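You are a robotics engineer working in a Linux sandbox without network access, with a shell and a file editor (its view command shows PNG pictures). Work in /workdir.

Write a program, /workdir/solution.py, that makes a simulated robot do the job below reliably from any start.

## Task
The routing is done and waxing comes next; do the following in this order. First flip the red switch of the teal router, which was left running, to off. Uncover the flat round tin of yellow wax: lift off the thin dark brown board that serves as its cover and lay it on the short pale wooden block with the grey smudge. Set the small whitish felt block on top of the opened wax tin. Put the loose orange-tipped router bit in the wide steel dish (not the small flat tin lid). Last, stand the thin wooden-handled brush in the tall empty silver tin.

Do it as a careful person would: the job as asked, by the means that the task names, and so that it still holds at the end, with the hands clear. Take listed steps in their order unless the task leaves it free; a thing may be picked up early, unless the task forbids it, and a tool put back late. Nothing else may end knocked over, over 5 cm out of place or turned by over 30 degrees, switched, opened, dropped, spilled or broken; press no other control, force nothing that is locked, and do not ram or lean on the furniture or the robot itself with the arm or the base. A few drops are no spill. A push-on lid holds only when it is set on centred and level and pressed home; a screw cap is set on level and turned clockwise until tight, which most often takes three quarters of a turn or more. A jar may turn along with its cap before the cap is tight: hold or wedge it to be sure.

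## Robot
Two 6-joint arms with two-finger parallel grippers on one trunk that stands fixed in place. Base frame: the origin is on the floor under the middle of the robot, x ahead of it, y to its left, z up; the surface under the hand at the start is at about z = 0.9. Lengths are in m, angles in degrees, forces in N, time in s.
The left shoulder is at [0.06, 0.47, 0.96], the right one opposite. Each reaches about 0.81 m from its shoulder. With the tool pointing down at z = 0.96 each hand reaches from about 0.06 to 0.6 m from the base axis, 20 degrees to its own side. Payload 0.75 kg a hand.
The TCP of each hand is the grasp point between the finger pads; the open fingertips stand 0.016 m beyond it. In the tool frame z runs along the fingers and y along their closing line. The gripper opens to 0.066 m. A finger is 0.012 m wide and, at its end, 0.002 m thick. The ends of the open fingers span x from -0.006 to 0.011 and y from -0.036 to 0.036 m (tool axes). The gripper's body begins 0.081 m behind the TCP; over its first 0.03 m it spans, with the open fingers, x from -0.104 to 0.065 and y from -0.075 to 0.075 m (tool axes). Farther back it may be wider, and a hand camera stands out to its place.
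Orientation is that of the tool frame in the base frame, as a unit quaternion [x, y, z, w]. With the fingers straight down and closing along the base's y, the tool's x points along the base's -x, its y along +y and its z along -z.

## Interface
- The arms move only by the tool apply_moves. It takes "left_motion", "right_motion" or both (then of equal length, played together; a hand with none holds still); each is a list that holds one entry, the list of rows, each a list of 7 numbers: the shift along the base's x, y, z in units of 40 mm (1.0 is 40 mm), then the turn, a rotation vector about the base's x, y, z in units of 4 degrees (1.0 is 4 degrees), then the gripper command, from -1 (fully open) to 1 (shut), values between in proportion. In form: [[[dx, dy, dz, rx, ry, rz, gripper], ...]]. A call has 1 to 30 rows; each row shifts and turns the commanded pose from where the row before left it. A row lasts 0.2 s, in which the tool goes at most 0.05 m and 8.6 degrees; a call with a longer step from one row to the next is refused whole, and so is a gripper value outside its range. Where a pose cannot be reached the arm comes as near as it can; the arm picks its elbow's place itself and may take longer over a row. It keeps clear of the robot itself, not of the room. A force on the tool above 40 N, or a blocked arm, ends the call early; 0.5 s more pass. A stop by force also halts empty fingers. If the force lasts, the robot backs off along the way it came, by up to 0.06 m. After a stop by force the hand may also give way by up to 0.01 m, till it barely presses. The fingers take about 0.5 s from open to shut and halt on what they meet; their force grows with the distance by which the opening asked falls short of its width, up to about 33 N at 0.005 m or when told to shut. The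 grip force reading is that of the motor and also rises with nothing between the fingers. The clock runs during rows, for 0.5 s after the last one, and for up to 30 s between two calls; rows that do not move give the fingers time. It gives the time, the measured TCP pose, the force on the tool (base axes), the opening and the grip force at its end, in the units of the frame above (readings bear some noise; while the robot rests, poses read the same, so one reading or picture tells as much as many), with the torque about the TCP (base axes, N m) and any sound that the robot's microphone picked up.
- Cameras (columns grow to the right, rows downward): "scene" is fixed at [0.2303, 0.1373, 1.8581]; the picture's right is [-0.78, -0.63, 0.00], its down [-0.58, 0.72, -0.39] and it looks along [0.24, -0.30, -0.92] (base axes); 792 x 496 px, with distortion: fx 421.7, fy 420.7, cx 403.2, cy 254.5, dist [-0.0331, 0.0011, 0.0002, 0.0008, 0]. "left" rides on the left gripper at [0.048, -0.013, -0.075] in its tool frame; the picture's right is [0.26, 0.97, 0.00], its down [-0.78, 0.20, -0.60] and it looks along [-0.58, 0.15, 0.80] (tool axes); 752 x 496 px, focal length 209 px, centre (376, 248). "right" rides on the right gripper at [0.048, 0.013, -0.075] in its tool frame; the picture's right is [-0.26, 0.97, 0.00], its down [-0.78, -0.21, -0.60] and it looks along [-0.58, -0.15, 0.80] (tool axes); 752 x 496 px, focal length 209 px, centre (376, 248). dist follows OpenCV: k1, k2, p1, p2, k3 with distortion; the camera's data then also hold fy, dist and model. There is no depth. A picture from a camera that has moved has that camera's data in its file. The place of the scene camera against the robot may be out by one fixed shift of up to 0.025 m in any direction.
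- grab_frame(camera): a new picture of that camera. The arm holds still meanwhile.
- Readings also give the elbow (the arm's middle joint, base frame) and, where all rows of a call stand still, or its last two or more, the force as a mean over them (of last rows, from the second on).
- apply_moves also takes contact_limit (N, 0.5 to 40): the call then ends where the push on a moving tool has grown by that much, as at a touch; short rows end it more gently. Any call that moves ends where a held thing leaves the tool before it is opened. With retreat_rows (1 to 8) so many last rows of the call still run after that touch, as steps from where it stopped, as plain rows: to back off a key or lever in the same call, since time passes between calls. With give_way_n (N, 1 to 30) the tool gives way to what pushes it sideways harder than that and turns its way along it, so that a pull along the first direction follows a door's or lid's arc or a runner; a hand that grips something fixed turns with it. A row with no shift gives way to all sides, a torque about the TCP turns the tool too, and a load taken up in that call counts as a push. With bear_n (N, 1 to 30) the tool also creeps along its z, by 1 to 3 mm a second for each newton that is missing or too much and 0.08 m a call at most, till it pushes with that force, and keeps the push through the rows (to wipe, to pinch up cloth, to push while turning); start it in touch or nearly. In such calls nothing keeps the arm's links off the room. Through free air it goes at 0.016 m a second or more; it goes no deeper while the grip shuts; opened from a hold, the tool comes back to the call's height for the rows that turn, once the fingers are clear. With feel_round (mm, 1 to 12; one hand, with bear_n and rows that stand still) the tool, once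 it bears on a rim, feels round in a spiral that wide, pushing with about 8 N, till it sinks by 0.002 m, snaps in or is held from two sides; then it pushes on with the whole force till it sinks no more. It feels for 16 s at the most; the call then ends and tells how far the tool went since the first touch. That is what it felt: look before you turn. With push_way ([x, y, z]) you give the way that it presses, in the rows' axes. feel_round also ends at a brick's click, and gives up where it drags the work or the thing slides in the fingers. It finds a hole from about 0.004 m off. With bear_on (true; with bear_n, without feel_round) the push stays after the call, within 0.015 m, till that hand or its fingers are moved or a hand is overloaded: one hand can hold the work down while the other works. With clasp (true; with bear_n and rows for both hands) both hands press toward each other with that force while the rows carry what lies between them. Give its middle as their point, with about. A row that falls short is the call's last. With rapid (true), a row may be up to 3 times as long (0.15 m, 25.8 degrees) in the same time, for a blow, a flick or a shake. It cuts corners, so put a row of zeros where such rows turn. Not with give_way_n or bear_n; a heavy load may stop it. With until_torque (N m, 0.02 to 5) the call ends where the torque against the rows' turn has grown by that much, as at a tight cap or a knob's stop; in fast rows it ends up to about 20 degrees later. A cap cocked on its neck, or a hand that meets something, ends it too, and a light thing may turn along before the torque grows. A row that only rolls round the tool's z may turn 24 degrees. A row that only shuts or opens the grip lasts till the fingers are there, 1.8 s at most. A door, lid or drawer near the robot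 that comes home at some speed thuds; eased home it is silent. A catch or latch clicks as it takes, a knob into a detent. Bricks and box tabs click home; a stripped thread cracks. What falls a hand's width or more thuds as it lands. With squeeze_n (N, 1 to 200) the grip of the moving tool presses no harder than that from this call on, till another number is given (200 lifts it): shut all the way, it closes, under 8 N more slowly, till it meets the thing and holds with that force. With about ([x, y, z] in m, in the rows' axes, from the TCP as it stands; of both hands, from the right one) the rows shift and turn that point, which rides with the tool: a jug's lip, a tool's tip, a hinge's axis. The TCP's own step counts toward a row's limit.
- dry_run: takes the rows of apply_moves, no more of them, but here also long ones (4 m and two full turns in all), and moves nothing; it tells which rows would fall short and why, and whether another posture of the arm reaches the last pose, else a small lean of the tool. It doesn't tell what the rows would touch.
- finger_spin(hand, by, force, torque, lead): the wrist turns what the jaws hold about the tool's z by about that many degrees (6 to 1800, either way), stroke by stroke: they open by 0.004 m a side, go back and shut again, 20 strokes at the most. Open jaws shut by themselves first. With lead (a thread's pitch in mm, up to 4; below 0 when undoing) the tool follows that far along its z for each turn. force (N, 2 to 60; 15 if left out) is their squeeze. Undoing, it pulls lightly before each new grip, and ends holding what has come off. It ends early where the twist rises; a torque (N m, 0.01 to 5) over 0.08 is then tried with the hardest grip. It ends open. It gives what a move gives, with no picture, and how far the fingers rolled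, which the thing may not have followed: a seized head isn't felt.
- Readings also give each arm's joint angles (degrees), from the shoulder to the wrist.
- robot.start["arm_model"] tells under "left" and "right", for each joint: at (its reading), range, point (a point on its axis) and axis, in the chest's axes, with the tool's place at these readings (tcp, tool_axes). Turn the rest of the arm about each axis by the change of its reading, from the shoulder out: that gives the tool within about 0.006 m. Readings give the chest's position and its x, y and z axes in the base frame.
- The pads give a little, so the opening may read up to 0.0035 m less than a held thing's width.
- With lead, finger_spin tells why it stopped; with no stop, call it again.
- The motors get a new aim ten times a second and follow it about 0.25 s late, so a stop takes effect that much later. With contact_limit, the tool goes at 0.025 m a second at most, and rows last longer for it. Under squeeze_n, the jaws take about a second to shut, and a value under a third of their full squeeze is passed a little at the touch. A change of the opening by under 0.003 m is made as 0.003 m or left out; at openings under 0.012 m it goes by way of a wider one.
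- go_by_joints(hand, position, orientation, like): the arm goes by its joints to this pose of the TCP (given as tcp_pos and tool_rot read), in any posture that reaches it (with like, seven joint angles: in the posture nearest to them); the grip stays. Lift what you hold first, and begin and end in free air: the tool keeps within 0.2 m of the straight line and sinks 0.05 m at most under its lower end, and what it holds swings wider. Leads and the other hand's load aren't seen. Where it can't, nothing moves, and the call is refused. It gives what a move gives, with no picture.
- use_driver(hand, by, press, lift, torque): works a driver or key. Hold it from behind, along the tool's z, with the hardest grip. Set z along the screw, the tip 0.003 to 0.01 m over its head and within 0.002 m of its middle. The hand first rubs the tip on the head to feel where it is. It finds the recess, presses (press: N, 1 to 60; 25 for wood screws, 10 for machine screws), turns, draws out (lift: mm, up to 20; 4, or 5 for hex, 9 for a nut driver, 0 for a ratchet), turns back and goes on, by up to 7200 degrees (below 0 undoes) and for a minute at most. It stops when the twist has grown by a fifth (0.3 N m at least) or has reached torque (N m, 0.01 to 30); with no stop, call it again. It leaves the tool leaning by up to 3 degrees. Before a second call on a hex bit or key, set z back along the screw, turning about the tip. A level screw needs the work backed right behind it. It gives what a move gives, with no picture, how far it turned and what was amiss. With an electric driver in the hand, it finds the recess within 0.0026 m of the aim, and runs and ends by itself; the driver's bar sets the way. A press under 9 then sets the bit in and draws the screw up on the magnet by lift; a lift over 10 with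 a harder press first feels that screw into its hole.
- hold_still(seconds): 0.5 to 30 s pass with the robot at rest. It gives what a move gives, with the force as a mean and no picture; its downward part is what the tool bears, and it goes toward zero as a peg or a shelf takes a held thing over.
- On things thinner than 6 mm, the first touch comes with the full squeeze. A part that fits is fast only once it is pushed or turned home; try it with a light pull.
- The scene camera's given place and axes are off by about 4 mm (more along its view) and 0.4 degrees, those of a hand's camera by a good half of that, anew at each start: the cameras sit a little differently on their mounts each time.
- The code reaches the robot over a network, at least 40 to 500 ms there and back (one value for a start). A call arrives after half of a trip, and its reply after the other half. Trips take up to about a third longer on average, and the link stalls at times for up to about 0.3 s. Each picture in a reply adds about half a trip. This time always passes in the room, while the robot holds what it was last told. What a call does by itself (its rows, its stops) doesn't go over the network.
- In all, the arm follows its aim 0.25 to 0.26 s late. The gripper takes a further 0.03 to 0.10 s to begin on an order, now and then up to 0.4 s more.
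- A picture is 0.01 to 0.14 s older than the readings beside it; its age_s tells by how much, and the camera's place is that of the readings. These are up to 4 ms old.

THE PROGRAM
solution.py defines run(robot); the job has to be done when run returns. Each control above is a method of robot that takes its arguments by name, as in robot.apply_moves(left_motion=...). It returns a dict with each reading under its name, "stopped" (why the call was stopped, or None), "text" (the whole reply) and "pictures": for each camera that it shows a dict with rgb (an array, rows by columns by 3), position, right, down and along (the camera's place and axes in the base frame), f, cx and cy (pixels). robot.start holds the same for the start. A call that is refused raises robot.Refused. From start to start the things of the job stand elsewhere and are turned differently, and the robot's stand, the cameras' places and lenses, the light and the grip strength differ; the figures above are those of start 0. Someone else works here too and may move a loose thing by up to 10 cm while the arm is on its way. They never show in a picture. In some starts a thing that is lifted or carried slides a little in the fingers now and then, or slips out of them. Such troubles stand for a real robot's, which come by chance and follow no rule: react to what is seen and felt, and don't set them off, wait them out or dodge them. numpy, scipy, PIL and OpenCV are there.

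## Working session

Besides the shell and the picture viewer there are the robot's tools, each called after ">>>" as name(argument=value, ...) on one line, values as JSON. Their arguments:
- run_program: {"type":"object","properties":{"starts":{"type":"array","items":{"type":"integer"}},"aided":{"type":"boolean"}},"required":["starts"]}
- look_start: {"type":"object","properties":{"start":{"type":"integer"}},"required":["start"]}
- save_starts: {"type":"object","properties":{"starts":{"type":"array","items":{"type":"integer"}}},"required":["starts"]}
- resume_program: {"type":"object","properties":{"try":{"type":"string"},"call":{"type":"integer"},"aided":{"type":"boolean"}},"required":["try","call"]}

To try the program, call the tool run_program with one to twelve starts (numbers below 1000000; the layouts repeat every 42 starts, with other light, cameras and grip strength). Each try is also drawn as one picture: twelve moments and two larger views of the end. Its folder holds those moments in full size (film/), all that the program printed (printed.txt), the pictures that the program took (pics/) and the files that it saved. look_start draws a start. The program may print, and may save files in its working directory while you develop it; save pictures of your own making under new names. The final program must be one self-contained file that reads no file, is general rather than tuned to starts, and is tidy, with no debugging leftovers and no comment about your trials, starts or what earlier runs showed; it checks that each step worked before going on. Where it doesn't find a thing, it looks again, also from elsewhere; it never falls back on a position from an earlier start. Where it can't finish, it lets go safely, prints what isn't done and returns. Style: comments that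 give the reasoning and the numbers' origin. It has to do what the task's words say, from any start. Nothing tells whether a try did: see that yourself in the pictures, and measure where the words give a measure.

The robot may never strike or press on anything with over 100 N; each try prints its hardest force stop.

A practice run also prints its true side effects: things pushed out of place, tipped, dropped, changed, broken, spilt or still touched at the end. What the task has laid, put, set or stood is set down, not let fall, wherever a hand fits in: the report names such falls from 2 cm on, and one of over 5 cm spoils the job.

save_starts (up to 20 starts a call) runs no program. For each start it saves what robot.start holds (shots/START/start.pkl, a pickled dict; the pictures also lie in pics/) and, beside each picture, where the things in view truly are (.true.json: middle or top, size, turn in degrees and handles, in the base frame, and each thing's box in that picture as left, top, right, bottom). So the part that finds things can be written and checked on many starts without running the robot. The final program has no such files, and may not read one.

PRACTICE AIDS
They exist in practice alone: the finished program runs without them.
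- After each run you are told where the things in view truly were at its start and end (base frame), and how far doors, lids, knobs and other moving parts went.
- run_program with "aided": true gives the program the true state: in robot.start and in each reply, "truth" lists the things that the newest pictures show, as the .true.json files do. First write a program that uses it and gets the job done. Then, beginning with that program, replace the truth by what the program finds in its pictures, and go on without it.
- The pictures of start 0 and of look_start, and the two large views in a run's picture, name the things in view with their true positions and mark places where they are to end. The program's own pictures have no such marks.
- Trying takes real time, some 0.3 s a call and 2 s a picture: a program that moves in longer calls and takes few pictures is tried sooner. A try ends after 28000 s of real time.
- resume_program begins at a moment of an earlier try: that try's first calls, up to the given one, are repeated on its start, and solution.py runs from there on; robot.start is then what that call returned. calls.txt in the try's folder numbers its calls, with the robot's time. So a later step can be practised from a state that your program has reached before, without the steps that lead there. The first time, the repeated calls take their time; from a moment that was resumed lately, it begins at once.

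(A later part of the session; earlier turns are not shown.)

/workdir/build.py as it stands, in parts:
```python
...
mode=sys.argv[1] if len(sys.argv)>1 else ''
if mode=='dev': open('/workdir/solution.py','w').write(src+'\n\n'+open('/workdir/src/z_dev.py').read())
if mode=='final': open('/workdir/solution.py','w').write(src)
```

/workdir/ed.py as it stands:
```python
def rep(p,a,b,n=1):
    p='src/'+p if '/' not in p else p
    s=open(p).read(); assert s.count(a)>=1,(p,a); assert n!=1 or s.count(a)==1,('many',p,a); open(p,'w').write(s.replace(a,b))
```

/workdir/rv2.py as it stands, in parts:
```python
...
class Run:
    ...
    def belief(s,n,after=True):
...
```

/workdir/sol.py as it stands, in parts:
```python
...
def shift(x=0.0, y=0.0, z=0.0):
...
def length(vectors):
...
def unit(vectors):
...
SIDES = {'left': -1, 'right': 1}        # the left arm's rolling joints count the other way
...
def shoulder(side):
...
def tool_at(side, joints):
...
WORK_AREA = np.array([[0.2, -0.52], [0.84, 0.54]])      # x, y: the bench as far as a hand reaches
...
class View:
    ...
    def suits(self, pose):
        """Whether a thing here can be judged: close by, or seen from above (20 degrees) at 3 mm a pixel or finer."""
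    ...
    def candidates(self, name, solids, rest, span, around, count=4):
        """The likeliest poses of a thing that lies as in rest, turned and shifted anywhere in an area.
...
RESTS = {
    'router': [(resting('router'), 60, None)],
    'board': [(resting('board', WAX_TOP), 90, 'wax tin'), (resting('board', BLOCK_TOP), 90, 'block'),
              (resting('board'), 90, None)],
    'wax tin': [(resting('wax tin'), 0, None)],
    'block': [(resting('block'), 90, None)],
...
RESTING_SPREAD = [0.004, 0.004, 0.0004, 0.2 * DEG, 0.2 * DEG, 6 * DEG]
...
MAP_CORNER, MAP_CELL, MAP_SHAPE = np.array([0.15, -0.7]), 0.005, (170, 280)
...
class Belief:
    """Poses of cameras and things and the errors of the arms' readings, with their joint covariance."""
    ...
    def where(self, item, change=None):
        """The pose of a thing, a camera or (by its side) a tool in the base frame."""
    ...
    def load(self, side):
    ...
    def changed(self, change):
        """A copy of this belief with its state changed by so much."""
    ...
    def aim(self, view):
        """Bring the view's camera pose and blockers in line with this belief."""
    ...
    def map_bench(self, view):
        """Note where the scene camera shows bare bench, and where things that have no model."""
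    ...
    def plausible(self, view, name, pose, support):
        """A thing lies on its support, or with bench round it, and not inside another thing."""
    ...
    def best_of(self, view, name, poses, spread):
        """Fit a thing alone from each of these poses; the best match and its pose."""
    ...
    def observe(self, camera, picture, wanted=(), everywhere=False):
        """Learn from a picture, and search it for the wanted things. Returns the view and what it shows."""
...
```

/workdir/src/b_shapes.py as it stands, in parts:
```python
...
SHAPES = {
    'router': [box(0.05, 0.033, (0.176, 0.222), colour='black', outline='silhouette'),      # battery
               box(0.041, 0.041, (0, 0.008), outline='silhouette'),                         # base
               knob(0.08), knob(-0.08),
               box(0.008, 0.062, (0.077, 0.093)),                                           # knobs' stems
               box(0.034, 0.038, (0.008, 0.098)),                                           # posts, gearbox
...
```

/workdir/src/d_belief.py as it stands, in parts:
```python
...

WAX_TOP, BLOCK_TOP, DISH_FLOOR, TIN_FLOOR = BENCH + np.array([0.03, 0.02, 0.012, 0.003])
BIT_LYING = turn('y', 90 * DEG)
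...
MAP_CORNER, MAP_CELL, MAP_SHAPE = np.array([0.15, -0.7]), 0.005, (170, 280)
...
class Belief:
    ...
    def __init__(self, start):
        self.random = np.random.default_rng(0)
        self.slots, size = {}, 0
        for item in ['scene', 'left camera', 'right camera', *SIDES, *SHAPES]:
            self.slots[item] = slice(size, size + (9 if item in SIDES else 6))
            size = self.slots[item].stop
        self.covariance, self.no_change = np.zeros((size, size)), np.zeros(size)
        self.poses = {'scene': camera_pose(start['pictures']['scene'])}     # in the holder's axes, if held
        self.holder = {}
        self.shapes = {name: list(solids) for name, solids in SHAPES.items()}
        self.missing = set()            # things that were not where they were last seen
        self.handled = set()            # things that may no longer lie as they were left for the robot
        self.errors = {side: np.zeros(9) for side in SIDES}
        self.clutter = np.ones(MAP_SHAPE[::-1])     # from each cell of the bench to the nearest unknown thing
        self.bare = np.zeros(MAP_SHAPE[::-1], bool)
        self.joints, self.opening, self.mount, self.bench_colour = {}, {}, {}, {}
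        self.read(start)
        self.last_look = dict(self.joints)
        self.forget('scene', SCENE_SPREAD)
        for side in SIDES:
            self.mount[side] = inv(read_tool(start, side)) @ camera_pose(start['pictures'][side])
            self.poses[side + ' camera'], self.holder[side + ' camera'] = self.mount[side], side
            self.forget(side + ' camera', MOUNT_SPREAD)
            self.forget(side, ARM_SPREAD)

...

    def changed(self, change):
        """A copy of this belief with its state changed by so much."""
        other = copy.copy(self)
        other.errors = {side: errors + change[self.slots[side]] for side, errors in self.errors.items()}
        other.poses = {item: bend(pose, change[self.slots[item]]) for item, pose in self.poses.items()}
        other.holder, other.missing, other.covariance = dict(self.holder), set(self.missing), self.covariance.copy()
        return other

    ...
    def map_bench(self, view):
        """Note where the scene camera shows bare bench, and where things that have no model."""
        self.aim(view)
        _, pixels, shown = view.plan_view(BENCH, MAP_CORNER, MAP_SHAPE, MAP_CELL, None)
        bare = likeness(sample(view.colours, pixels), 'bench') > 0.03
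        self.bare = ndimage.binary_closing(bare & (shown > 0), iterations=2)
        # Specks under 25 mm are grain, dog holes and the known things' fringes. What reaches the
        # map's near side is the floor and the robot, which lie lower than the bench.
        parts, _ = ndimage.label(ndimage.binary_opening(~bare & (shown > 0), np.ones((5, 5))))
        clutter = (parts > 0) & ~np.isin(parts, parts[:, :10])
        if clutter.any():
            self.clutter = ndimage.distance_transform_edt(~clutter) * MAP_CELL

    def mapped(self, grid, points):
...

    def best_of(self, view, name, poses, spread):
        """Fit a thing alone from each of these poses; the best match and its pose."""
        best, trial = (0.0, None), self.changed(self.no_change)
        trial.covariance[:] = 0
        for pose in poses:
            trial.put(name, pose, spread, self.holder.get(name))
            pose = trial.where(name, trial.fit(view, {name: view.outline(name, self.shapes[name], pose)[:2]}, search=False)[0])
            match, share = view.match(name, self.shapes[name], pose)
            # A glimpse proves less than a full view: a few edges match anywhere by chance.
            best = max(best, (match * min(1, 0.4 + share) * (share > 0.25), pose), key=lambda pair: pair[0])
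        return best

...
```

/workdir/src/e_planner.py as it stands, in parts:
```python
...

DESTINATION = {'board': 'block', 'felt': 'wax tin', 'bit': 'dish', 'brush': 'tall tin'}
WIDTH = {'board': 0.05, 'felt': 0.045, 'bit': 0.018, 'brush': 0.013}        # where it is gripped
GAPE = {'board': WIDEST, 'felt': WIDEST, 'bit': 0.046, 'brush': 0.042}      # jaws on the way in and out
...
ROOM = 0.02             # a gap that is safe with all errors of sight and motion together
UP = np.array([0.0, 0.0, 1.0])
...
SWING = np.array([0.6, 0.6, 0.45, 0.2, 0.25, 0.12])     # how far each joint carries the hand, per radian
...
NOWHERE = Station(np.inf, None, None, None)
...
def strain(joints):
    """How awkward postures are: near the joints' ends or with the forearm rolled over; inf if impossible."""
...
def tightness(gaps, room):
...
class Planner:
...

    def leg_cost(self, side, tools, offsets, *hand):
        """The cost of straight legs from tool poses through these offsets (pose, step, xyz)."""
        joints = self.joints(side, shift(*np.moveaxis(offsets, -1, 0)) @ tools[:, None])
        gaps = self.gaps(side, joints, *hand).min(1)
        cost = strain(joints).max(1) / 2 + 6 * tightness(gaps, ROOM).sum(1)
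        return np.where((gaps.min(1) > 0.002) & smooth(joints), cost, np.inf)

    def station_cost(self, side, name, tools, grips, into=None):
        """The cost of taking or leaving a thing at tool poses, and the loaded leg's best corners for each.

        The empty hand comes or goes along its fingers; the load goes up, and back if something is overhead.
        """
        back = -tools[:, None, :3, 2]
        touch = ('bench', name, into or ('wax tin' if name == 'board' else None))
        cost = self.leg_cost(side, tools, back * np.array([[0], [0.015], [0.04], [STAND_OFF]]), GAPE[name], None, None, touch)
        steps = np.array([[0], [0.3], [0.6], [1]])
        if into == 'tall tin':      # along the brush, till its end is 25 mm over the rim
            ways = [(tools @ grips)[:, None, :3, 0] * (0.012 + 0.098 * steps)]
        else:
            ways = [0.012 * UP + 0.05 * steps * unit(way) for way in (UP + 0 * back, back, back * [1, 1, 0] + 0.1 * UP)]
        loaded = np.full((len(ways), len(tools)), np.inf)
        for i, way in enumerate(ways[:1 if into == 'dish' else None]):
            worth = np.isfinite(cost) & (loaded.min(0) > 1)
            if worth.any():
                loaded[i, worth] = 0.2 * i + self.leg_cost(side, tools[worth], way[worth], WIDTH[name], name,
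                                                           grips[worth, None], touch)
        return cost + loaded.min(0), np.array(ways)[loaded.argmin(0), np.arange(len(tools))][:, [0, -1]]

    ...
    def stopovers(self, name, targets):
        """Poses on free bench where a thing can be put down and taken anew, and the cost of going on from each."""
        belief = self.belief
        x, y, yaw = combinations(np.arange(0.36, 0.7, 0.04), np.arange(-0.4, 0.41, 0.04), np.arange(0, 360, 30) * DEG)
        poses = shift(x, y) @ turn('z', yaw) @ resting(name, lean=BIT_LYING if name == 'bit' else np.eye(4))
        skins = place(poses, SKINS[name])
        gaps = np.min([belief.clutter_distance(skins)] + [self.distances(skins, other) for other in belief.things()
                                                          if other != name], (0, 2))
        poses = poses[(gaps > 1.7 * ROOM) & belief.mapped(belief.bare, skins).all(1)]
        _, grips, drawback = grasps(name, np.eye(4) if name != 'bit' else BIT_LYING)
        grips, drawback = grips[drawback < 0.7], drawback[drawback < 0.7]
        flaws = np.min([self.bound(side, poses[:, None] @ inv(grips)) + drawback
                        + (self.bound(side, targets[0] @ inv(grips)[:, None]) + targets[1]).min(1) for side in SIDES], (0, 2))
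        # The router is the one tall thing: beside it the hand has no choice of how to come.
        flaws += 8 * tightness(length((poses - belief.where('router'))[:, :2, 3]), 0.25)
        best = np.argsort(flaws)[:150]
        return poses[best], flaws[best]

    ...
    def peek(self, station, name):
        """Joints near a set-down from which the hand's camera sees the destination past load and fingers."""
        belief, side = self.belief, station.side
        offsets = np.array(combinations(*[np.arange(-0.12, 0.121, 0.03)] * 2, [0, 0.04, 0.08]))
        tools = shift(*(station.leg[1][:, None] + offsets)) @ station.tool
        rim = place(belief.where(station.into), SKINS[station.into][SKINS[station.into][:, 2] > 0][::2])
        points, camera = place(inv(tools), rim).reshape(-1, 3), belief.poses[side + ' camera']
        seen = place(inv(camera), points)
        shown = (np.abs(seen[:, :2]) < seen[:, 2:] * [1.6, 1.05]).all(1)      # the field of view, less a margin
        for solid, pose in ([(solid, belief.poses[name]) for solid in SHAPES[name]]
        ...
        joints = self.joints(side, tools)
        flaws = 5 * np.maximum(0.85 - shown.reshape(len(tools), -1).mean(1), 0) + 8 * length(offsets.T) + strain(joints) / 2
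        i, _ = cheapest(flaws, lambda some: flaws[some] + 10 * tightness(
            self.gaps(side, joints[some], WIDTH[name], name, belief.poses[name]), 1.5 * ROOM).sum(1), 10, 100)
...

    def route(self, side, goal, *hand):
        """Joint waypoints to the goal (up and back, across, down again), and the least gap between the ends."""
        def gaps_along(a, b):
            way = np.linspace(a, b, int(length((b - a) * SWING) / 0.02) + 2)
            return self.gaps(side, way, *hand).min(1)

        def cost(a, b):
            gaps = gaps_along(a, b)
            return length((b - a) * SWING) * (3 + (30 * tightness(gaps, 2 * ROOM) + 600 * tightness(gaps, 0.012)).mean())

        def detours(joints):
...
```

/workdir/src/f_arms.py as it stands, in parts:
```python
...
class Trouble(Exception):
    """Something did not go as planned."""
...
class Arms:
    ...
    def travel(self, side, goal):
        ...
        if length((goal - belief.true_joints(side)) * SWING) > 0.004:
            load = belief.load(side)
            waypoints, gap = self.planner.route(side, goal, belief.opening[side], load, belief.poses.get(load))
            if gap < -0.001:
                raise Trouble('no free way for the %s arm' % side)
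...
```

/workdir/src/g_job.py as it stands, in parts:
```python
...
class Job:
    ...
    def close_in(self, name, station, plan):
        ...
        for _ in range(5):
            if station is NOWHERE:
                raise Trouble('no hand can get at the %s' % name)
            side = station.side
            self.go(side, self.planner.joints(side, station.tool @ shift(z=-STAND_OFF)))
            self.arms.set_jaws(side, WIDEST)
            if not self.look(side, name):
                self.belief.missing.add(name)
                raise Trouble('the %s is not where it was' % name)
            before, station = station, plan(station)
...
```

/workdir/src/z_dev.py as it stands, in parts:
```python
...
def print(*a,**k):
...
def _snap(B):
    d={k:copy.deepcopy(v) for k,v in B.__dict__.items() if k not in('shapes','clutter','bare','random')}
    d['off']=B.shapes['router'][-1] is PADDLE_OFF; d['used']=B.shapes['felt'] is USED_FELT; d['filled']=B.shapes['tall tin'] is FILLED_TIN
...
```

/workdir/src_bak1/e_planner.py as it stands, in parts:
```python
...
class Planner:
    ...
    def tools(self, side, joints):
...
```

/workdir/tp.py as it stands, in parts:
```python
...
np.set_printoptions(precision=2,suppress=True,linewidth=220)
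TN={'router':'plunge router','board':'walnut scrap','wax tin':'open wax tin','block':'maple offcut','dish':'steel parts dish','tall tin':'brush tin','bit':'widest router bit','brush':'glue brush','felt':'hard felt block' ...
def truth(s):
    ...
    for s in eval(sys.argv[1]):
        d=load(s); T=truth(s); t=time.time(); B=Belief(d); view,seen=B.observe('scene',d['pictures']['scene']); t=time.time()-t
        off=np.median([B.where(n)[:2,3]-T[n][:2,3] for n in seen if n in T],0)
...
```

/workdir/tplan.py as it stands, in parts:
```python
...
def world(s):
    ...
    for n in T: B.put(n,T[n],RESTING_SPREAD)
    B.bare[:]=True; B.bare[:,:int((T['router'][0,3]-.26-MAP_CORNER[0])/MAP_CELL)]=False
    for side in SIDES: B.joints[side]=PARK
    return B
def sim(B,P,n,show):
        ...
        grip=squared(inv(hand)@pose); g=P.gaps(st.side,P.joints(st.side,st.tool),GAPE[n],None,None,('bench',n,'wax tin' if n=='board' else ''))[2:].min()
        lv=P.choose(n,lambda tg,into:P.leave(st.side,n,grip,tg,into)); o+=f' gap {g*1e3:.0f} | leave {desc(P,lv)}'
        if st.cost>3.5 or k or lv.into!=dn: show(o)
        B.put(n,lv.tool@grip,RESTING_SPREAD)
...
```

```bash
cd /workdir; export OMP_NUM_THREADS=1; cat tp.py | head -30; cat > fr.py <<'E'
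"""true and best false match per thing in the first scene picture; saves the beliefs"""
from tp import *
import pickle
out={}
for s in eval(sys.argv[1]):
    st=load(s); B=Belief(st); T=truth(s)
    v,seen=B.observe('scene',st['pictures']['scene'],list(SHAPES)); B.map_bench(v)
    o=f'{s:2d}'
    for n in ['board','bit','brush','felt','dish','tall tin','block']:
        if n not in B.poses: o+=f' {n} unseen'; continue
        p=B.where(n); m=B.best_of(v,n,[p],RESTING_SPREAD)[0]; ok=length((p-T[n])[:2,3])<.04
        C=B.changed(B.no_change); C.handled={n}; C.missing.add(n); C.aim(v)
        poses=[q for rest,span,sup in RESTS[n] for q in v.candidates(n,C.shapes[n],rest,span,WORK_AREA,6) if v.suits(q) and length((q-p)[:2,3])>.08 and C.plausible(v,n,q,sup)]
        f,q=C.best_of(v,n,poses,RESTING_SPREAD)
        o+=f' | {n} {m:.2f}{"" if ok else "WRONG"} {f:.2f}'+(f' @{q[0,3]:.2f},{q[1,3]:.2f}' if f>.36 else '')
    print(o,flush=True); pickle.dump(B.bare,open(f'v/bare{s}.pkl','wb'))
E
(python3 fr.py "range(0,20)" > v/fr0.txt &) ; timeout 560 python3 fr.py "range(20,40)" > v/fr1.txt; sleep 5; cat v/fr0.txt v/fr1.txt
```

```text
import sys,json,time,pickle,numpy as np,cv2
from sol import *
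from geo import load
np.set_printoptions(precision=2,suppress=True,linewidth=220)
TN={'router':'plunge router','board':'walnut scrap','wax tin':'open wax tin','block':'maple offcut','dish':'steel parts dish','tall tin':'brush tin','bit':'widest router bit','brush':'glue brush','felt':'hard felt block'}
def truth(s):
    D={}
    for c in('left','right','scene'):
        for x in json.load(open(f'shots/{s}/pics/000_{c}.true.json'))['things']: D[x['name']]=x
    return tposes(D.values())
def tposes(L):
    D={x['name']:x for x in L}; T={}
    for n,t in TN.items():
        if t in D:
            x=D[t]; T[n]=shift(*x['centre'])@turn('z',x['yaw']*DEG)
            if n=='router': T[n]=shift(*x['centre'][:2],BENCH)@turn('z',(x['yaw']+90)*DEG)
    if 'router' not in T and 'blue-banded battery' in D: x=D['blue-banded battery']; T['router']=shift(*x['centre'][:2],BENCH)@turn('z',(x['yaw']+90)*DEG)
    if 'router' not in T and 'wax tin' in T: T['router']=shift(T['wax tin'][0,3]+.09,T['wax tin'][1,3]-.19,BENCH)
    return T
def draw(B,view,pic,seen=(),sc=1):
    im=cv2.resize(np.ascontiguousarray(pic['rgb'][:,:,::-1]),None,fx=sc,fy=sc,interpolation=cv2.INTER_CUBIC)
    for n in B.things():
        P,T,sh=view.outline(n,B.shapes[n],B.where(n))
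        col=(0,0,255) if n in B.missing else (0,255,0) if n in seen else (0,255,255)
        for q in view.pixels(place(B.where(n),P))*sc: cv2.circle(im,(int(q[0]),int(q[1])),0,col,1)
    return im
def yawerr(n,A,Bt):
    if n in('wax tin','dish','tall tin','bit'): return 0
    e=(np.arctan2(A[1,0],A[0,0])-np.arctan2(Bt[1,0],Bt[0,0]))/DEG; m=360 if n in('brush','router') else 180
    return (e+m/2)%m-m/2
 0 | board 0.71 0.43 @0.78,-0.39 | bit 0.54 0.38 @0.80,0.08 | brush 0.74 0.50 @0.80,-0.42 felt unseen | dish 0.71 0.32 | tall tin 0.79 0.35 | block 0.81 0.54 @0.32,-0.14
 1 | board 0.87 0.38 @0.78,-0.34 | bit 0.72 0.34 | brush 0.70 0.49 @0.80,-0.40 | felt 0.74 0.47 @0.34,-0.03 | dish 0.77 0.32 | tall tin 0.85 0.56 @0.41,-0.23 | block 0.77 0.42 @0.32,0.37
 2 | board 0.89 0.40 @0.77,-0.41 | bit 0.63 0.41 @0.79,0.06 | brush 0.72 0.46 @0.80,-0.49 | felt 0.61 0.45 @0.30,-0.12 | dish 0.72 0.32 | tall tin 0.77 0.55 @0.45,-0.33 | block 0.83 0.52 @0.30,-0.05
 3 | board 0.88 0.28 | bit 0.58 0.35 | brush 0.79 0.47 @0.83,-0.50 | felt 0.62 0.27 | dish 0.69 0.27 | tall tin 0.82 0.47 @0.47,-0.36 | block 0.81 0.37 @0.34,-0.44
 4 | board 0.87 0.20 | bit 0.77 0.29 | brush 0.79 0.39 @0.84,-0.31 | felt 0.71 0.38 @0.39,-0.07 | dish 0.82 0.30 | tall tin 0.79 0.43 @0.51,-0.25 | block 0.75 0.46 @0.39,0.11
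 5 | board 0.90 0.37 @0.76,-0.40 | bit 0.55 0.40 @0.77,0.06 | brush 0.72 0.46 @0.78,-0.45 | felt 0.63 0.33 dish unseen | tall tin 0.77 0.33 | block 0.80 0.37 @0.29,-0.03
 6 | board 0.89 0.41 @0.80,-0.34 | bit 0.44 0.42 @0.84,0.11 | brush 0.75 0.50 @0.82,-0.36 | felt 0.74 0.54 @0.33,-0.37 | dish 0.81 0.32 | tall tin 0.88 0.39 @0.47,-0.31 | block 0.76 0.51 @0.33,0.09
 7 | board 0.87 0.58 @0.57,0.26 | bit 0.66 0.42 @0.80,0.06 | brush 0.72 0.46 @0.80,-0.49 | felt 0.68 0.33 | dish 0.72 0.30 | tall tin 0.78 0.36 | block 0.82 0.35
 8 | board 0.87 0.35 | bit 0.67 0.40 @0.78,0.04 | brush 0.82 0.49 @0.76,-0.45 | felt 0.69 0.50 @0.27,0.44 | dish 0.81 0.31 | tall tin 0.79 0.37 @0.80,0.05 | block 0.71 0.57 @0.28,-0.11
 9 | board 0.83 0.41 @0.80,-0.37 | bit 0.60 0.38 @0.80,0.06 | brush 0.84 0.51 @0.81,-0.38 | felt 0.57WRONG 0.54 @0.32,-0.02 | dish 0.81 0.30 | tall tin 0.85 0.28 | block 0.78 0.48 @0.33,0.46
10 | board 0.85 0.33 | bit 0.85 0.43 @0.66,0.07 | brush 0.76 0.47 @0.76,-0.44 | felt 0.78 0.41 @0.82,-0.24 | dish 0.82 0.35 | tall tin 0.82 0.42 @0.80,0.11 | block 0.78 0.49 @0.28,0.04
11 | board 0.84 0.38 @0.79,-0.35 | bit 0.54 0.28 | brush 0.78 0.49 @0.81,-0.42 | felt 0.57 0.44 @0.31,-0.19 | dish 0.85 0.33 | tall tin 0.87 0.52 @0.39,-0.30 | block 0.78 0.42 @0.33,0.05
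12 | board 0.87 0.36 @0.80,-0.34 | bit 0.50 0.55 @0.77,0.10 | brush 0.48WRONG 0.62 @0.36,-0.14 | felt 0.72 0.61 @0.34,-0.17 | dish 0.75 0.37 @0.80,0.21 | tall tin 0.80 0.36 @0.41,-0.08 | block 0.73 0.51 @0.35,0.04
13 | board 0.72 0.50 @0.82,-0.27 | bit 0.47 0.52 @0.77,0.19 | brush 0.76 0.38 @0.79,-0.26 | felt 0.81 0.42 @0.49,0.09 | dish 0.85 0.23 | tall tin 0.86 0.52 @0.39,-0.19 | block 0.75 0.44 @0.35,-0.46
14 | board 0.91 0.42 @0.78,-0.34 | bit 0.54 0.44 @0.82,0.10 | brush 0.45WRONG 0.56 @0.35,-0.07 | felt 0.72 0.25 | dish 0.75 0.30 | tall tin 0.77 0.55 @0.41,-0.24 | block 0.81 0.48 @0.32,0.22
15 | board 0.87 0.41 @0.79,-0.37 | bit 0.74 0.32 | brush 0.74 0.48 @0.80,-0.38 | felt 0.77 0.55 @0.33,-0.29 | dish 0.80 0.31 | tall tin 0.86 0.47 @0.43,-0.08 | block 0.75 0.41 @0.33,-0.35
16 | board 0.85 0.31 | bit 0.46 0.36 @0.76,0.13 | brush 0.84 0.50 @0.74,-0.33 | felt 0.67 0.42 @0.26,-0.28 | dish 0.80 0.33 | tall tin 0.85 0.44 @0.79,0.15 | block 0.75 0.44 @0.70,0.49
17 | board 0.87 0.44 @0.69,0.23 | bit 0.70 0.35 | brush 0.78 0.48 @0.84,-0.45 | felt 0.51WRONG 0.41 @0.36,0.46 | dish 0.79 0.29 | tall tin 0.88 0.20 | block 0.79 0.43 @0.36,-0.05
18 | board 0.87 0.41 @0.78,-0.33 | bit 0.53 0.41 @0.79,0.09 | brush 0.79 0.49 @0.80,-0.40 | felt 0.58 0.44 @0.31,0.51 | dish 0.80 0.35 | tall tin 0.81 0.44 @0.84,0.14 | block 0.78 0.40 @0.32,-0.07
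20 | board 0.86 0.58 @0.69,0.33 | bit 0.72 0.36 | brush 0.76 0.42 @0.84,-0.30 | felt 0.63 0.36 @0.81,0.50 | dish 0.82 0.32 | tall tin 0.82 0.43 @0.50,-0.23 | block 0.75 0.39 @0.82,0.49
21 | board 0.84 0.28 | bit 0.57 0.29 | brush 0.70 0.48 @0.83,-0.32 | felt 0.60 0.42 @0.33,-0.21 | dish 0.82 0.32 | tall tin 0.86 0.43 @0.47,-0.27 | block 0.75 0.43 @0.79,0.54
22 | board 0.83 0.27 | bit 0.51 0.38 @0.82,0.03 | brush 0.81 0.48 @0.80,-0.43 | felt 0.60 0.42 @0.32,0.44 | dish 0.78 0.30 | tall tin 0.79 0.27 | block 0.68 0.40 @0.32,0.40
23 | board 0.86 0.43 @0.79,-0.35 | bit 0.78 0.31 | brush 0.77 0.48 @0.81,-0.44 | felt 0.73 0.47 @0.32,-0.10 | dish 0.77 0.36 @0.36,-0.07 | tall tin 0.84 0.27 | block 0.76 0.46 @0.76,0.45
24 | board 0.87 0.31 | bit 0.89 0.34 | brush 0.49WRONG 0.72 @0.34,-0.05 | felt 0.71 0.44 @0.81,0.45 | dish 0.79 0.33 | tall tin 0.87 0.47 @0.35,-0.36 | block 0.76 0.52 @0.73,0.46
25 | board 0.89 0.52 @0.62,0.28 | bit 0.60 0.44 @0.79,-0.40 | brush 0.59 0.42 @0.78,-0.29 | felt 0.63 0.33 | dish 0.61 0.31 | tall tin 0.75 0.62 @0.40,-0.26 | block 0.82 0.32
26 | board 0.87 0.38 @0.77,-0.40 bit unseen | brush 0.50WRONG 0.62 @0.49,-0.14 | felt 0.68 0.54 @0.30,-0.02 | dish 0.84 0.35 | tall tin 0.85 0.43 @0.84,0.06 | block 0.77 0.51 @0.31,0.03
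27 | board 0.90 0.31 | bit 0.51 0.49 @0.74,0.10 | brush 0.83 0.49 @0.80,-0.41 | felt 0.70 0.43 @0.32,0.53 | dish 0.74 0.35 | tall tin 0.85 0.46 @0.84,0.13 | block 0.81 0.45 @0.33,0.05
28 | board 0.91 0.36 | bit 0.43 0.38 @0.80,0.13 | brush 0.83 0.47 @0.79,-0.36 | felt 0.72 0.44 @0.31,-0.16 dish unseen | tall tin 0.83 0.43 @0.84,0.13 | block 0.83 0.40 @0.32,-0.03
29 | board 0.90 0.57 @0.62,0.31 bit unseen | brush 0.49WRONG 0.46 @0.25,-0.06 felt unseen dish unseen | tall tin 0.83 0.29 | block 0.83 0.46 @0.27,-0.52
30 | board 0.91 0.04 bit unseen | brush 0.81 0.37 @0.84,-0.32 | felt 0.67 0.51 @0.40,0.07 | dish 0.87 0.31 | tall tin 0.86 0.44 @0.45,-0.28 | block 0.75 0.47 @0.83,0.50
31 | board 0.87 0.41 @0.78,-0.36 | bit 0.50 0.40 @0.82,0.09 | brush 0.49WRONG 0.84 @0.34,0.05 | felt 0.65 0.50 @0.31,0.09 | dish 0.71 0.32 | tall tin 0.85 0.39 @0.84,0.09 | block 0.77 0.52 @0.32,-0.26
32 | board 0.85 0.30 | bit 0.80 0.40 @0.70,0.09 | brush 0.47WRONG 0.41 @0.77,-0.33 | felt 0.71 0.39 @0.30,0.51 | dish 0.79 0.33 | tall tin 0.82 0.43 @0.83,0.10 | block 0.78 0.32
33 | board 0.87 0.32 | bit 0.65 0.36 @0.77,0.10 | brush 0.81 0.47 @0.75,-0.37 felt unseen | dish 0.83 0.31 | tall tin 0.84 0.35 | block 0.73 0.39 @0.28,-0.26
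34 | board 0.90 0.38 @0.77,-0.24 bit unseen | brush 0.83 0.49 @0.79,-0.26 | felt 0.71 0.49 @0.31,-0.19 | dish 0.78 0.32 | tall tin 0.86 0.45 @0.83,0.23 | block 0.82 0.53 @0.31,-0.47
35 | board 0.86 0.44 @0.63,0.26 | bit 0.49 0.41 @0.83,0.09 | brush 0.80 0.49 @0.82,-0.42 | felt 0.71 0.43 @0.33,0.51 | dish 0.84 0.32 | tall tin 0.84 0.47 @0.43,-0.27 | block 0.77 0.43 @0.33,-0.03
36 | board 0.90 0.34 | bit 0.70 0.35 | brush 0.76 0.49 @0.79,-0.27 | felt 0.76 0.39 @0.70,0.54 | dish 0.85 0.31 | tall tin 0.85 0.40 @0.84,0.21 | block 0.80 0.35
37 | board 0.89 0.38 @0.76,-0.35 | bit 0.45 0.36 @0.70,0.10 | brush 0.79 0.50 @0.79,-0.42 | felt 0.68 0.44 @0.30,-0.34 | dish 0.82 0.34 | tall tin 0.85 0.46 @0.83,0.12 | block 0.79 0.44 @0.74,0.45
38 | board 0.89 0.42 @0.84,-0.29 | bit 0.43 0.23 | brush 0.72 0.44 @0.84,-0.31 | felt 0.67 0.55 @0.37,-0.28 | dish 0.70 0.29 | tall tin 0.71 0.52 @0.44,-0.28 | block 0.76 0.43 @0.38,0.04
39 | board 0.89 0.40 @0.80,-0.29 | bit 0.52 0.34 | brush 0.78 0.48 @0.82,-0.31 | felt 0.76 0.57 @0.33,-0.23 | dish 0.85 0.32 | tall tin 0.85 0.43 @0.48,-0.21 | block 0.77 0.40 @0.35,0.25
```

```bash
cd /workdir; export OMP_NUM_THREADS=1; cat > e1.py <<'E'
from tp import *
TT=[truth(s) for s in range(40)]
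for n in TN:
    P=np.array([T[n][:3,3] for T in TT if n in T]); d=np.min([length((P-shoulder(s))[:,:2]) for s in SIDES],0)
    print(n,len(P),'x',P[:,0].min(),P[:,0].max(),'y',P[:,1].min(),P[:,1].max(),'d',np.sort(d)[[0,-3,-2,-1]])
ims=[]
for s in range(40):
    try: b=pickle.load(open(f'v/bare{s}.pkl','rb'))
    except Exception: ims.append(ims[0]*0); continue
    parts,k=ndimage.label(ndimage.binary_opening(b,np.ones((5,5)))); big=np.bincount(parts.ravel())>400; big[0]=False
    hull=cv2.convexHull(np.argwhere(big[parts])[:,::-1].astype(np.int32))
    im=np.dstack([b*200]*3).astype(np.uint8); cv2.polylines(im,[hull],True,(0,0,255)); 
    for n in('brush','bit','felt'):
        if n in TT[s]: cv2.circle(im,tuple(np.int32((TT[s][n][:2,3]-MAP_CORNER)/MAP_CELL)),2,(0,255,0),-1)
    ims.append(im)
cv2.imwrite('v/a.png',np.vstack([np.hstack(ims[i:i+10]) for i in range(0,40,10)]))
E
python3 e1.py
```

```text
router 40 x 0.5 0.6 y -0.05 0.1 d [0.61 0.68 0.68 0.68]
board 40 x 0.41 0.51 y 0.14 0.29 d [0.42 0.52 0.52 0.56]
wax tin 40 x 0.41 0.51 y 0.14 0.29 d [0.42 0.52 0.52 0.56]
block 40 x 0.53 0.726 y 0.13 0.418 d [0.5  0.69 0.69 0.7 ]
dish 40 x 0.333 0.532 y -0.392 -0.188 d [0.3  0.48 0.49 0.49]
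tall tin 40 x 0.533 0.727 y -0.377 -0.047 d [0.53 0.71 0.72 0.73]
bit 40 x 0.298 0.563 y -0.245 -0.008 d [0.35 0.63 0.66 0.67]
brush 40 x 0.258 0.527 y -0.258 0.159 d [0.33 0.57 0.58 0.63]
felt 40 x 0.281 0.588 y -0.06 0.227 d [0.41 0.64 0.64 0.68]
```

View /workdir/v/a.png

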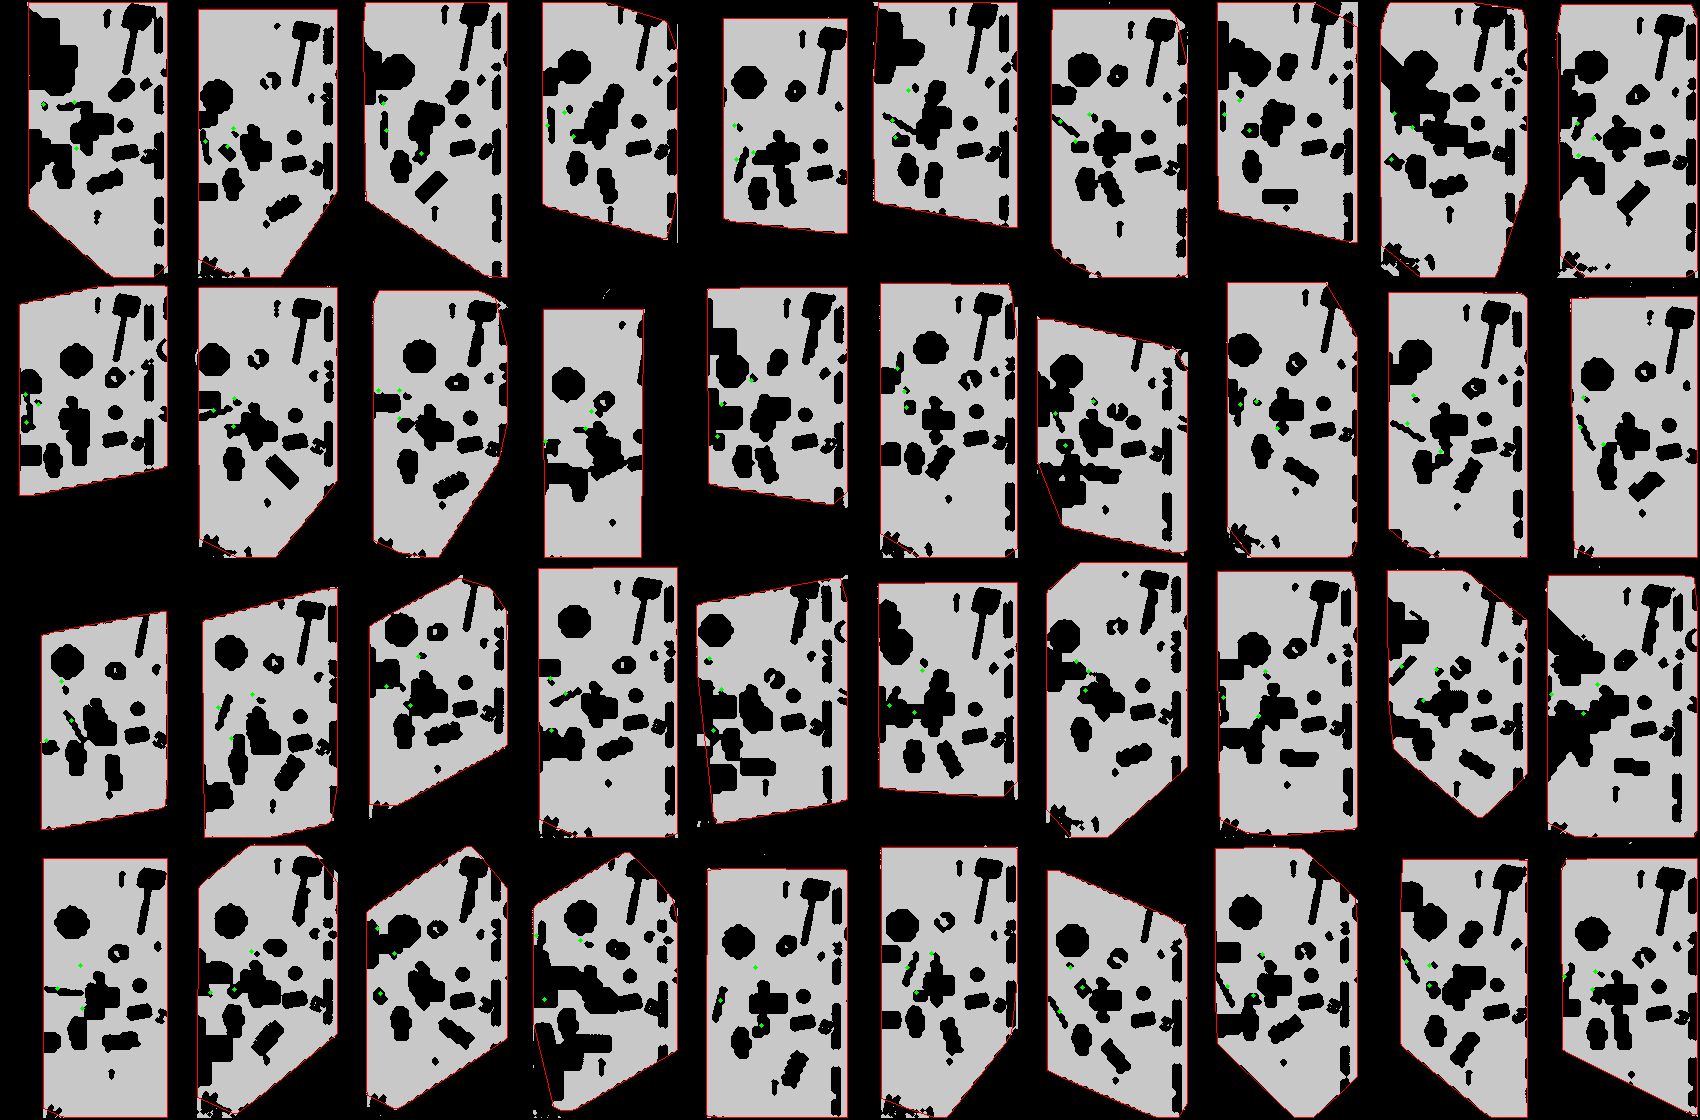

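```bash
cd /workdir; export OMP_NUM_THREADS=1; python3 - <<'E'
from ed import rep
rep('d_belief.py','''        self.bare = np.zeros(MAP_SHAPE[::-1], bool)
''','''        self.inland = np.ones(MAP_SHAPE[::-1])      # and to the bench's edge
        self.bare = np.zeros(MAP_SHAPE[::-1], bool)
''')
rep('d_belief.py','''        self.handled = set() ''','''        self.refuted = []               # (name, position) where a close look did not find a thing
        self.handled = set() ''')
rep('d_belief.py','''        # Specks under 25 mm are grain''','''        core = np.argwhere(ndimage.binary_opening(self.bare, np.ones((12, 12))))
        if len(core):       # the bench is convex, whatever stands on it
            top = cv2.fillConvexPoly(np.zeros(self.bare.shape, np.uint8), cv2.convexHull(np.int32(core[:, ::-1])), 1)
            self.inland = ndimage.distance_transform_edt(top) * MAP_CELL
        # Specks under 25 mm are grain''')
rep('d_belief.py','''    def best_of(self, view, name, poses, spread):''','''    def credence(self, name, pose):
        """How far a find here is to be trusted. Look-alikes match about three quarters as well as the real thing."""
        far_out = name in DESTINATION and name not in self.holder and pose[0, 3] > 0.7      # beyond a hand's grasp
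        return 0.75 ** (far_out + sum(other == name and length(pose[:3, 3] - at) < 0.03 for other, at in self.refuted))

    def best_of(self, view, name, poses, spread):''')
rep('d_belief.py','''            best = max(best, (match * min(1, 0.4 + share) * (share > 0.25), pose), key=lambda pair: pair[0])''',
'''            match *= min(1, 0.4 + share) * (share > 0.25) * self.credence(name, pose)
            best = max(best, (match, pose), key=lambda pair: pair[0])''')
rep('e_planner.py',"""DESTINATION = {'board': 'block', 'felt': 'wax tin', 'bit': 'dish', 'brush': 'tall tin'}
""","")
rep('d_belief.py',"""WAX_TOP, BLOCK_TOP,""","""DESTINATION = {'board': 'block', 'felt': 'wax tin', 'bit': 'dish', 'brush': 'tall tin'}      # in the task's order
WAX_TOP, BLOCK_TOP,""")
rep('d_belief.py','''    def changed(self, change):''','''    def refute(self, name):
        self.missing.add(name)
        self.refuted.append((name, self.where(name)[:3, 3]))

    def changed(self, change):''')
rep('g_job.py','''            if station is NOWHERE:
                raise Trouble('no hand can get at the %s' % name)
''','''            if station is NOWHERE:
                self.belief.missing.add(name)       # so that it is looked at anew
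                raise Trouble('no hand can get at the %s' % name)
''')
rep('g_job.py','''                self.belief.missing.add(name)
                raise Trouble('the %s is not where it was' % name)''','''                self.belief.refute(name)
                raise Trouble('the %s is not where it was' % name)''')
rep('e_planner.py','''    def leg_cost(self''','''    def brink(self, loads):
        """How near loads are to the bench's edge (0 to 1): one that slips out may bounce and roll 0.1 m."""
        return tightness(self.belief.mapped(self.belief.inland, loads[..., :3, 3]), 0.1)

    def leg_cost(self''')
rep('e_planner.py','''        The empty hand comes or goes along its fingers; the load goes up, and back if something is overhead.
''','''        The empty hand comes or goes along its fingers. The load goes up; or back, if something is
        overhead; or low and inwards, if it lies at the bench's edge.
''')
rep('e_planner.py','''            ways = [0.012 * UP + 0.05 * steps * unit(way) for way in (UP + 0 * back, back, back * [1, 1, 0] + 0.1 * UP)]
''','''            ways = [UP, back, back * [1, 1, 0] + 0.1 * UP, (1, 0, 0.1), (1, 0.8, 0.1), (1, -0.8, 0.1)]
            ways = [0.012 * UP + 0.05 * steps * unit(way + 0 * back) for way in ways]
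''')
rep('e_planner.py','''                loaded[i, worth] = 0.2 * i + self.leg_cost(side, tools[worth], way[worth], WIDTH[name], name,
                                                           grips[worth, None], touch)
''','''                loaded[i, worth] = (0.1 * i + 5 * self.brink(shift(*way[worth, -1].T) @ (tools @ grips)[worth])
                                    + self.leg_cost(side, tools[worth], way[worth], WIDTH[name], name, grips[worth, None], touch))
''')
rep('e_planner.py','''[:, :2, 3]), 0.25)
''','''[:, :2, 3]), 0.25) + 5 * self.brink(poses)
''')
rep('e_planner.py','''        flaws = 5 * np.maximum(0.85 - shown.reshape(len(tools), -1).mean(1), 0) + 8 * length(offsets.T) + strain(joints) / 2
''','''        flaws = (5 * np.maximum(0.85 - shown.reshape(len(tools), -1).mean(1), 0) + 8 * length(offsets.T)
                 + strain(joints) / 2 + 5 * self.brink(tools @ belief.poses[name]))
''')
rep('e_planner.py','''    def route(self, side, goal, *hand):
        """Joint waypoints to the goal (up and back, across, down again), and the least gap between the ends."""
        def gaps_along(a, b):
            way = np.linspace(a, b, int(length((b - a) * SWING) / 0.02) + 2)
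            return self.gaps(side, way, *hand).min(1)

        def cost(a, b):
            gaps = gaps_along(a, b)
            return length((b - a) * SWING) * (3 + (30 * tightness(gaps, 2 * ROOM) + 600 * tightness(gaps, 0.012)).mean())
''','''    def route(self, side, goal):
        """Joint waypoints to the goal (up and back, across, down again), and the least gap between the ends."""
        load = self.belief.load(side)
        grip = self.belief.poses.get(load)

        def gaps_along(a, b):
            way = np.linspace(a, b, int(length((b - a) * SWING) / 0.02) + 2)
            return self.gaps(side, way, self.belief.opening[side], load, grip).min(1)

        def cost(a, b):
            gaps = gaps_along(a, b)
            risk = (30 * tightness(gaps, 2 * ROOM) + 600 * tightness(gaps, 0.012)).mean()
            if load:
                risk += 40 * self.brink(tool_at(side, np.linspace(a, b, 8)) @ grip).mean()
            return length((b - a) * SWING) * (3 + risk)
''')
rep('f_arms.py','''            load = belief.load(side)
            waypoints, gap = self.planner.route(side, goal, belief.opening[side], load, belief.poses.get(load))
''','''            waypoints, gap = self.planner.route(side, goal)
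''')
rep('z_dev.py',"('shapes','clutter','bare','random')","('shapes','clutter','bare','random','inland')")
rep('./tplan.py',"    for side in SIDES: B.joints","    B.inland=ndimage.distance_transform_edt(B.bare)*MAP_CELL\n    for side in SIDES: B.joints")
rep('./tplan.py',"T['router'][0,3]-.26","T['router'][0,3]-.25")
rep('./tplan.py',"""o+=f' gap {g*1e3:.0f} |""","""o+=f' leg {np.round(st.leg[1]*1e3)} inl {B.mapped(B.inland,pose[:3,3]+st.leg[1])*1e3:.0f} gap {g*1e3:.0f} |""")
rep('./tplan.py',"if st.cost>3.5 or k","if st.cost>4.5 or B.mapped(B.inland,pose[:3,3])<.04 or k")
E
python3 build.py dev; (python3 tplan.py "range(0,20)" > v/p0.txt 2>&1 &); python3 tplan.py "range(20,40)" > v/p1.txt 2>&1; sleep 10; cat v/p0.txt v/p1.txt | cut -c1-170
```

```text
0 felt  pick NOWHERE 1.3s DRAG left   2.7 az    0 tilt  45 [-130.    0.    0.] 1.2s
0 felt  pick left   1.9 az  -92 tilt  12 wax tin 0.2s leg [ 0.  0. 62.] inl 110 gap 15 | leave left   0.0 az  -75 tilt   8 wax tin
1 brush pick right  0.9 az   81 tilt  16 tall tin 0.1s leg [50.  0. 17.] inl 80 gap 21 | leave right  0.3 az   72 tilt  74 tall tin
3 felt  pick left   8.8 az  -72 tilt  33 wax tin 2.5s DRAG left   1.5 az  -20 tilt  30 [-92.  92.   0.] 0.2s
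3 felt  pick left   0.5 az -110 tilt   8 wax tin 0.2s leg [ 0.  0. 62.] inl 80 gap 16 | leave left   0.0 az  -75 tilt   8 wax tin
7 brush pick right  1.0 az  -89 tilt   8 tall tin 0.1s leg [50.  0. 17.] inl 75 gap 24 | leave right  0.3 az  -43 tilt  82 tall tin
10 felt  pick left   0.7 az -100 tilt   0 wax tin 0.3s leg [50.  0. 17.] inl 85 gap 17 | leave left   0.0 az  135 tilt   0 wax tin
10 brush pick right  1.1 az -101 tilt  16 tall tin 0.1s leg [50.  0. 17.] inl 80 gap 21 | leave right  0.5 az   52 tilt  74 tall tin
13 felt  pick left   0.6 az  104 tilt   0 wax tin 0.3s leg [50.  0. 17.] inl 85 gap 17 | leave left   0.0 az  150 tilt   0 wax tin
13 bit   pick right  7.0 az    6 tilt  72 dish 0.3s leg [ 0.  0. 62.] inl 260 gap 4 | leave right  0.3 az   18 tilt  18 dish
17 felt  pick left   6.7 az   -5 tilt  41 wax tin 2.5s leg [-49.   5.  20.] inl 200 gap 9 | leave left   0.0 az  -45 tilt  40 wax tin
18 brush pick right  0.7 az   28 tilt  24 bench 0.7s leg [ 0.  0. 62.] inl 90 gap 19 | leave right  0.3 az  -30 tilt  24 bench
18 brush pick right  0.5 az  -30 tilt   8 bench 1.5s leg [ 0.  0. 62.] inl 105 gap 23 | leave right  0.3 az  180 tilt   8 bench
18 brush pick right  0.5 az   -0 tilt  16 tall tin 0.1s leg [ 0.  0. 62.] inl 105 gap 21 | leave right  0.4 az    5 tilt  74 tall tin
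19 brush pick right  1.5 az   70 tilt  24 bench 0.8s leg [ 0.  0. 62.] inl 65 gap 19 | leave right  0.3 az  150 tilt  24 bench
19 brush pick right  0.4 az  -30 tilt  16 tall tin 0.1s leg [ 0.  0. 62.] inl 100 gap 21 | leave right  0.3 az   53 tilt  74 tall tin
21 brush pick left   0.8 az  -69 tilt  24 bench 0.7s leg [ 0.  0. 62.] inl 100 gap 18 | leave left   0.6 az  -30 tilt  24 bench
21 brush pick right  0.4 az  -30 tilt  16 tall tin 0.1s leg [ 0.  0. 62.] inl 105 gap 21 | leave right  0.3 az  -20 tilt  74 tall tin
22 felt  pick right 11.3 az   36 tilt  49 wax tin 1.9s DRAG left   1.1 az  -40 tilt  30 [-126.   34.    0.] 0.2s
22 felt  pick left   0.5 az -124 tilt   8 wax tin 0.2s leg [ 0.  0. 62.] inl 80 gap 16 | leave left   0.0 az  -75 tilt   8 wax tin
23 brush pick left   2.0 az  -28 tilt  40 bench 0.5s leg [ 0.  0. 62.] inl 130 gap 15 | leave left   1.0 az  -60 tilt  40 bench
23 brush pick right  0.6 az  120 tilt  24 tall tin 0.1s leg [ 0.  0. 62.] inl 105 gap 18 | leave right  0.4 az    8 tilt  66 tall tin
26 felt  pick left   8.9 az  -67 tilt  41 wax tin 3.1s DRAG left   2.0 az  -40 tilt  45 [-126.  -34.    0.] 0.5s
26 felt  pick left   1.5 az  -78 tilt  32 wax tin 0.3s leg [50.  0. 17.] inl 105 gap 16 | leave left   0.0 az  -45 tilt  32 wax tin
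27 brush pick right  1.1 az   83 tilt  16 tall tin 0.1s leg [50.  0. 17.] inl 70 gap 21 | leave right  0.3 az   57 tilt  74 tall tin
29 brush pick right  1.7 az   91 tilt   0 tall tin 0.4s leg [50.  0. 17.] inl 65 gap 24 | leave right  0.5 az   76 tilt  81 tall tin
30 felt  pick left   8.2 az  -79 tilt  32 wax tin 2.2s DRAG left   1.2 az  -20 tilt  30 [-130.    0.    0.] 0.2s
30 felt  pick left   0.3 az -103 tilt   8 wax tin 0.2s leg [ 0.  0. 62.] inl 95 gap 16 | leave left   0.0 az   -0 tilt   8 wax tin
30 brush pick left   1.7 az    5 tilt  40 bench 0.4s leg [ 0.  0. 62.] inl 100 gap 15 | leave left   0.7 az  -60 tilt  40 bench
30 brush pick right  1.0 az  120 tilt  24 tall tin 0.1s leg [ 0.  0. 62.] inl 100 gap 18 | leave right  0.6 az    6 tilt  75 tall tin
34 felt  pick left   6.7 az  -20 tilt  40 wax tin 3.1s leg [-30.  11.  50.] inl 230 gap 7 | leave left   0.1 az -120 tilt  40 wax tin
36 felt  pick left   6.5 az   12 tilt  26 wax tin 2.7s leg [-21.  -5.  57.] inl 145 gap 18 | leave left   0.0 az  -45 tilt  22 wax tin
38 felt  pick left   8.6 az  -76 tilt  41 wax tin 2.5s DRAG left   0.9 az  -60 tilt  30 [-87.  50.   0.] 0.2s
38 felt  pick left   0.8 az -111 tilt   8 wax tin 0.2s leg [ 0.  0. 62.] inl 70 gap 16 | leave left   0.0 az   -0 tilt   8 wax tin
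39 brush pick right  1.2 az  103 tilt  16 tall tin 0.2s leg [50.  0. 17.] inl 75 gap 21 | leave right  0.6 az   45 tilt  74 tall tin
```

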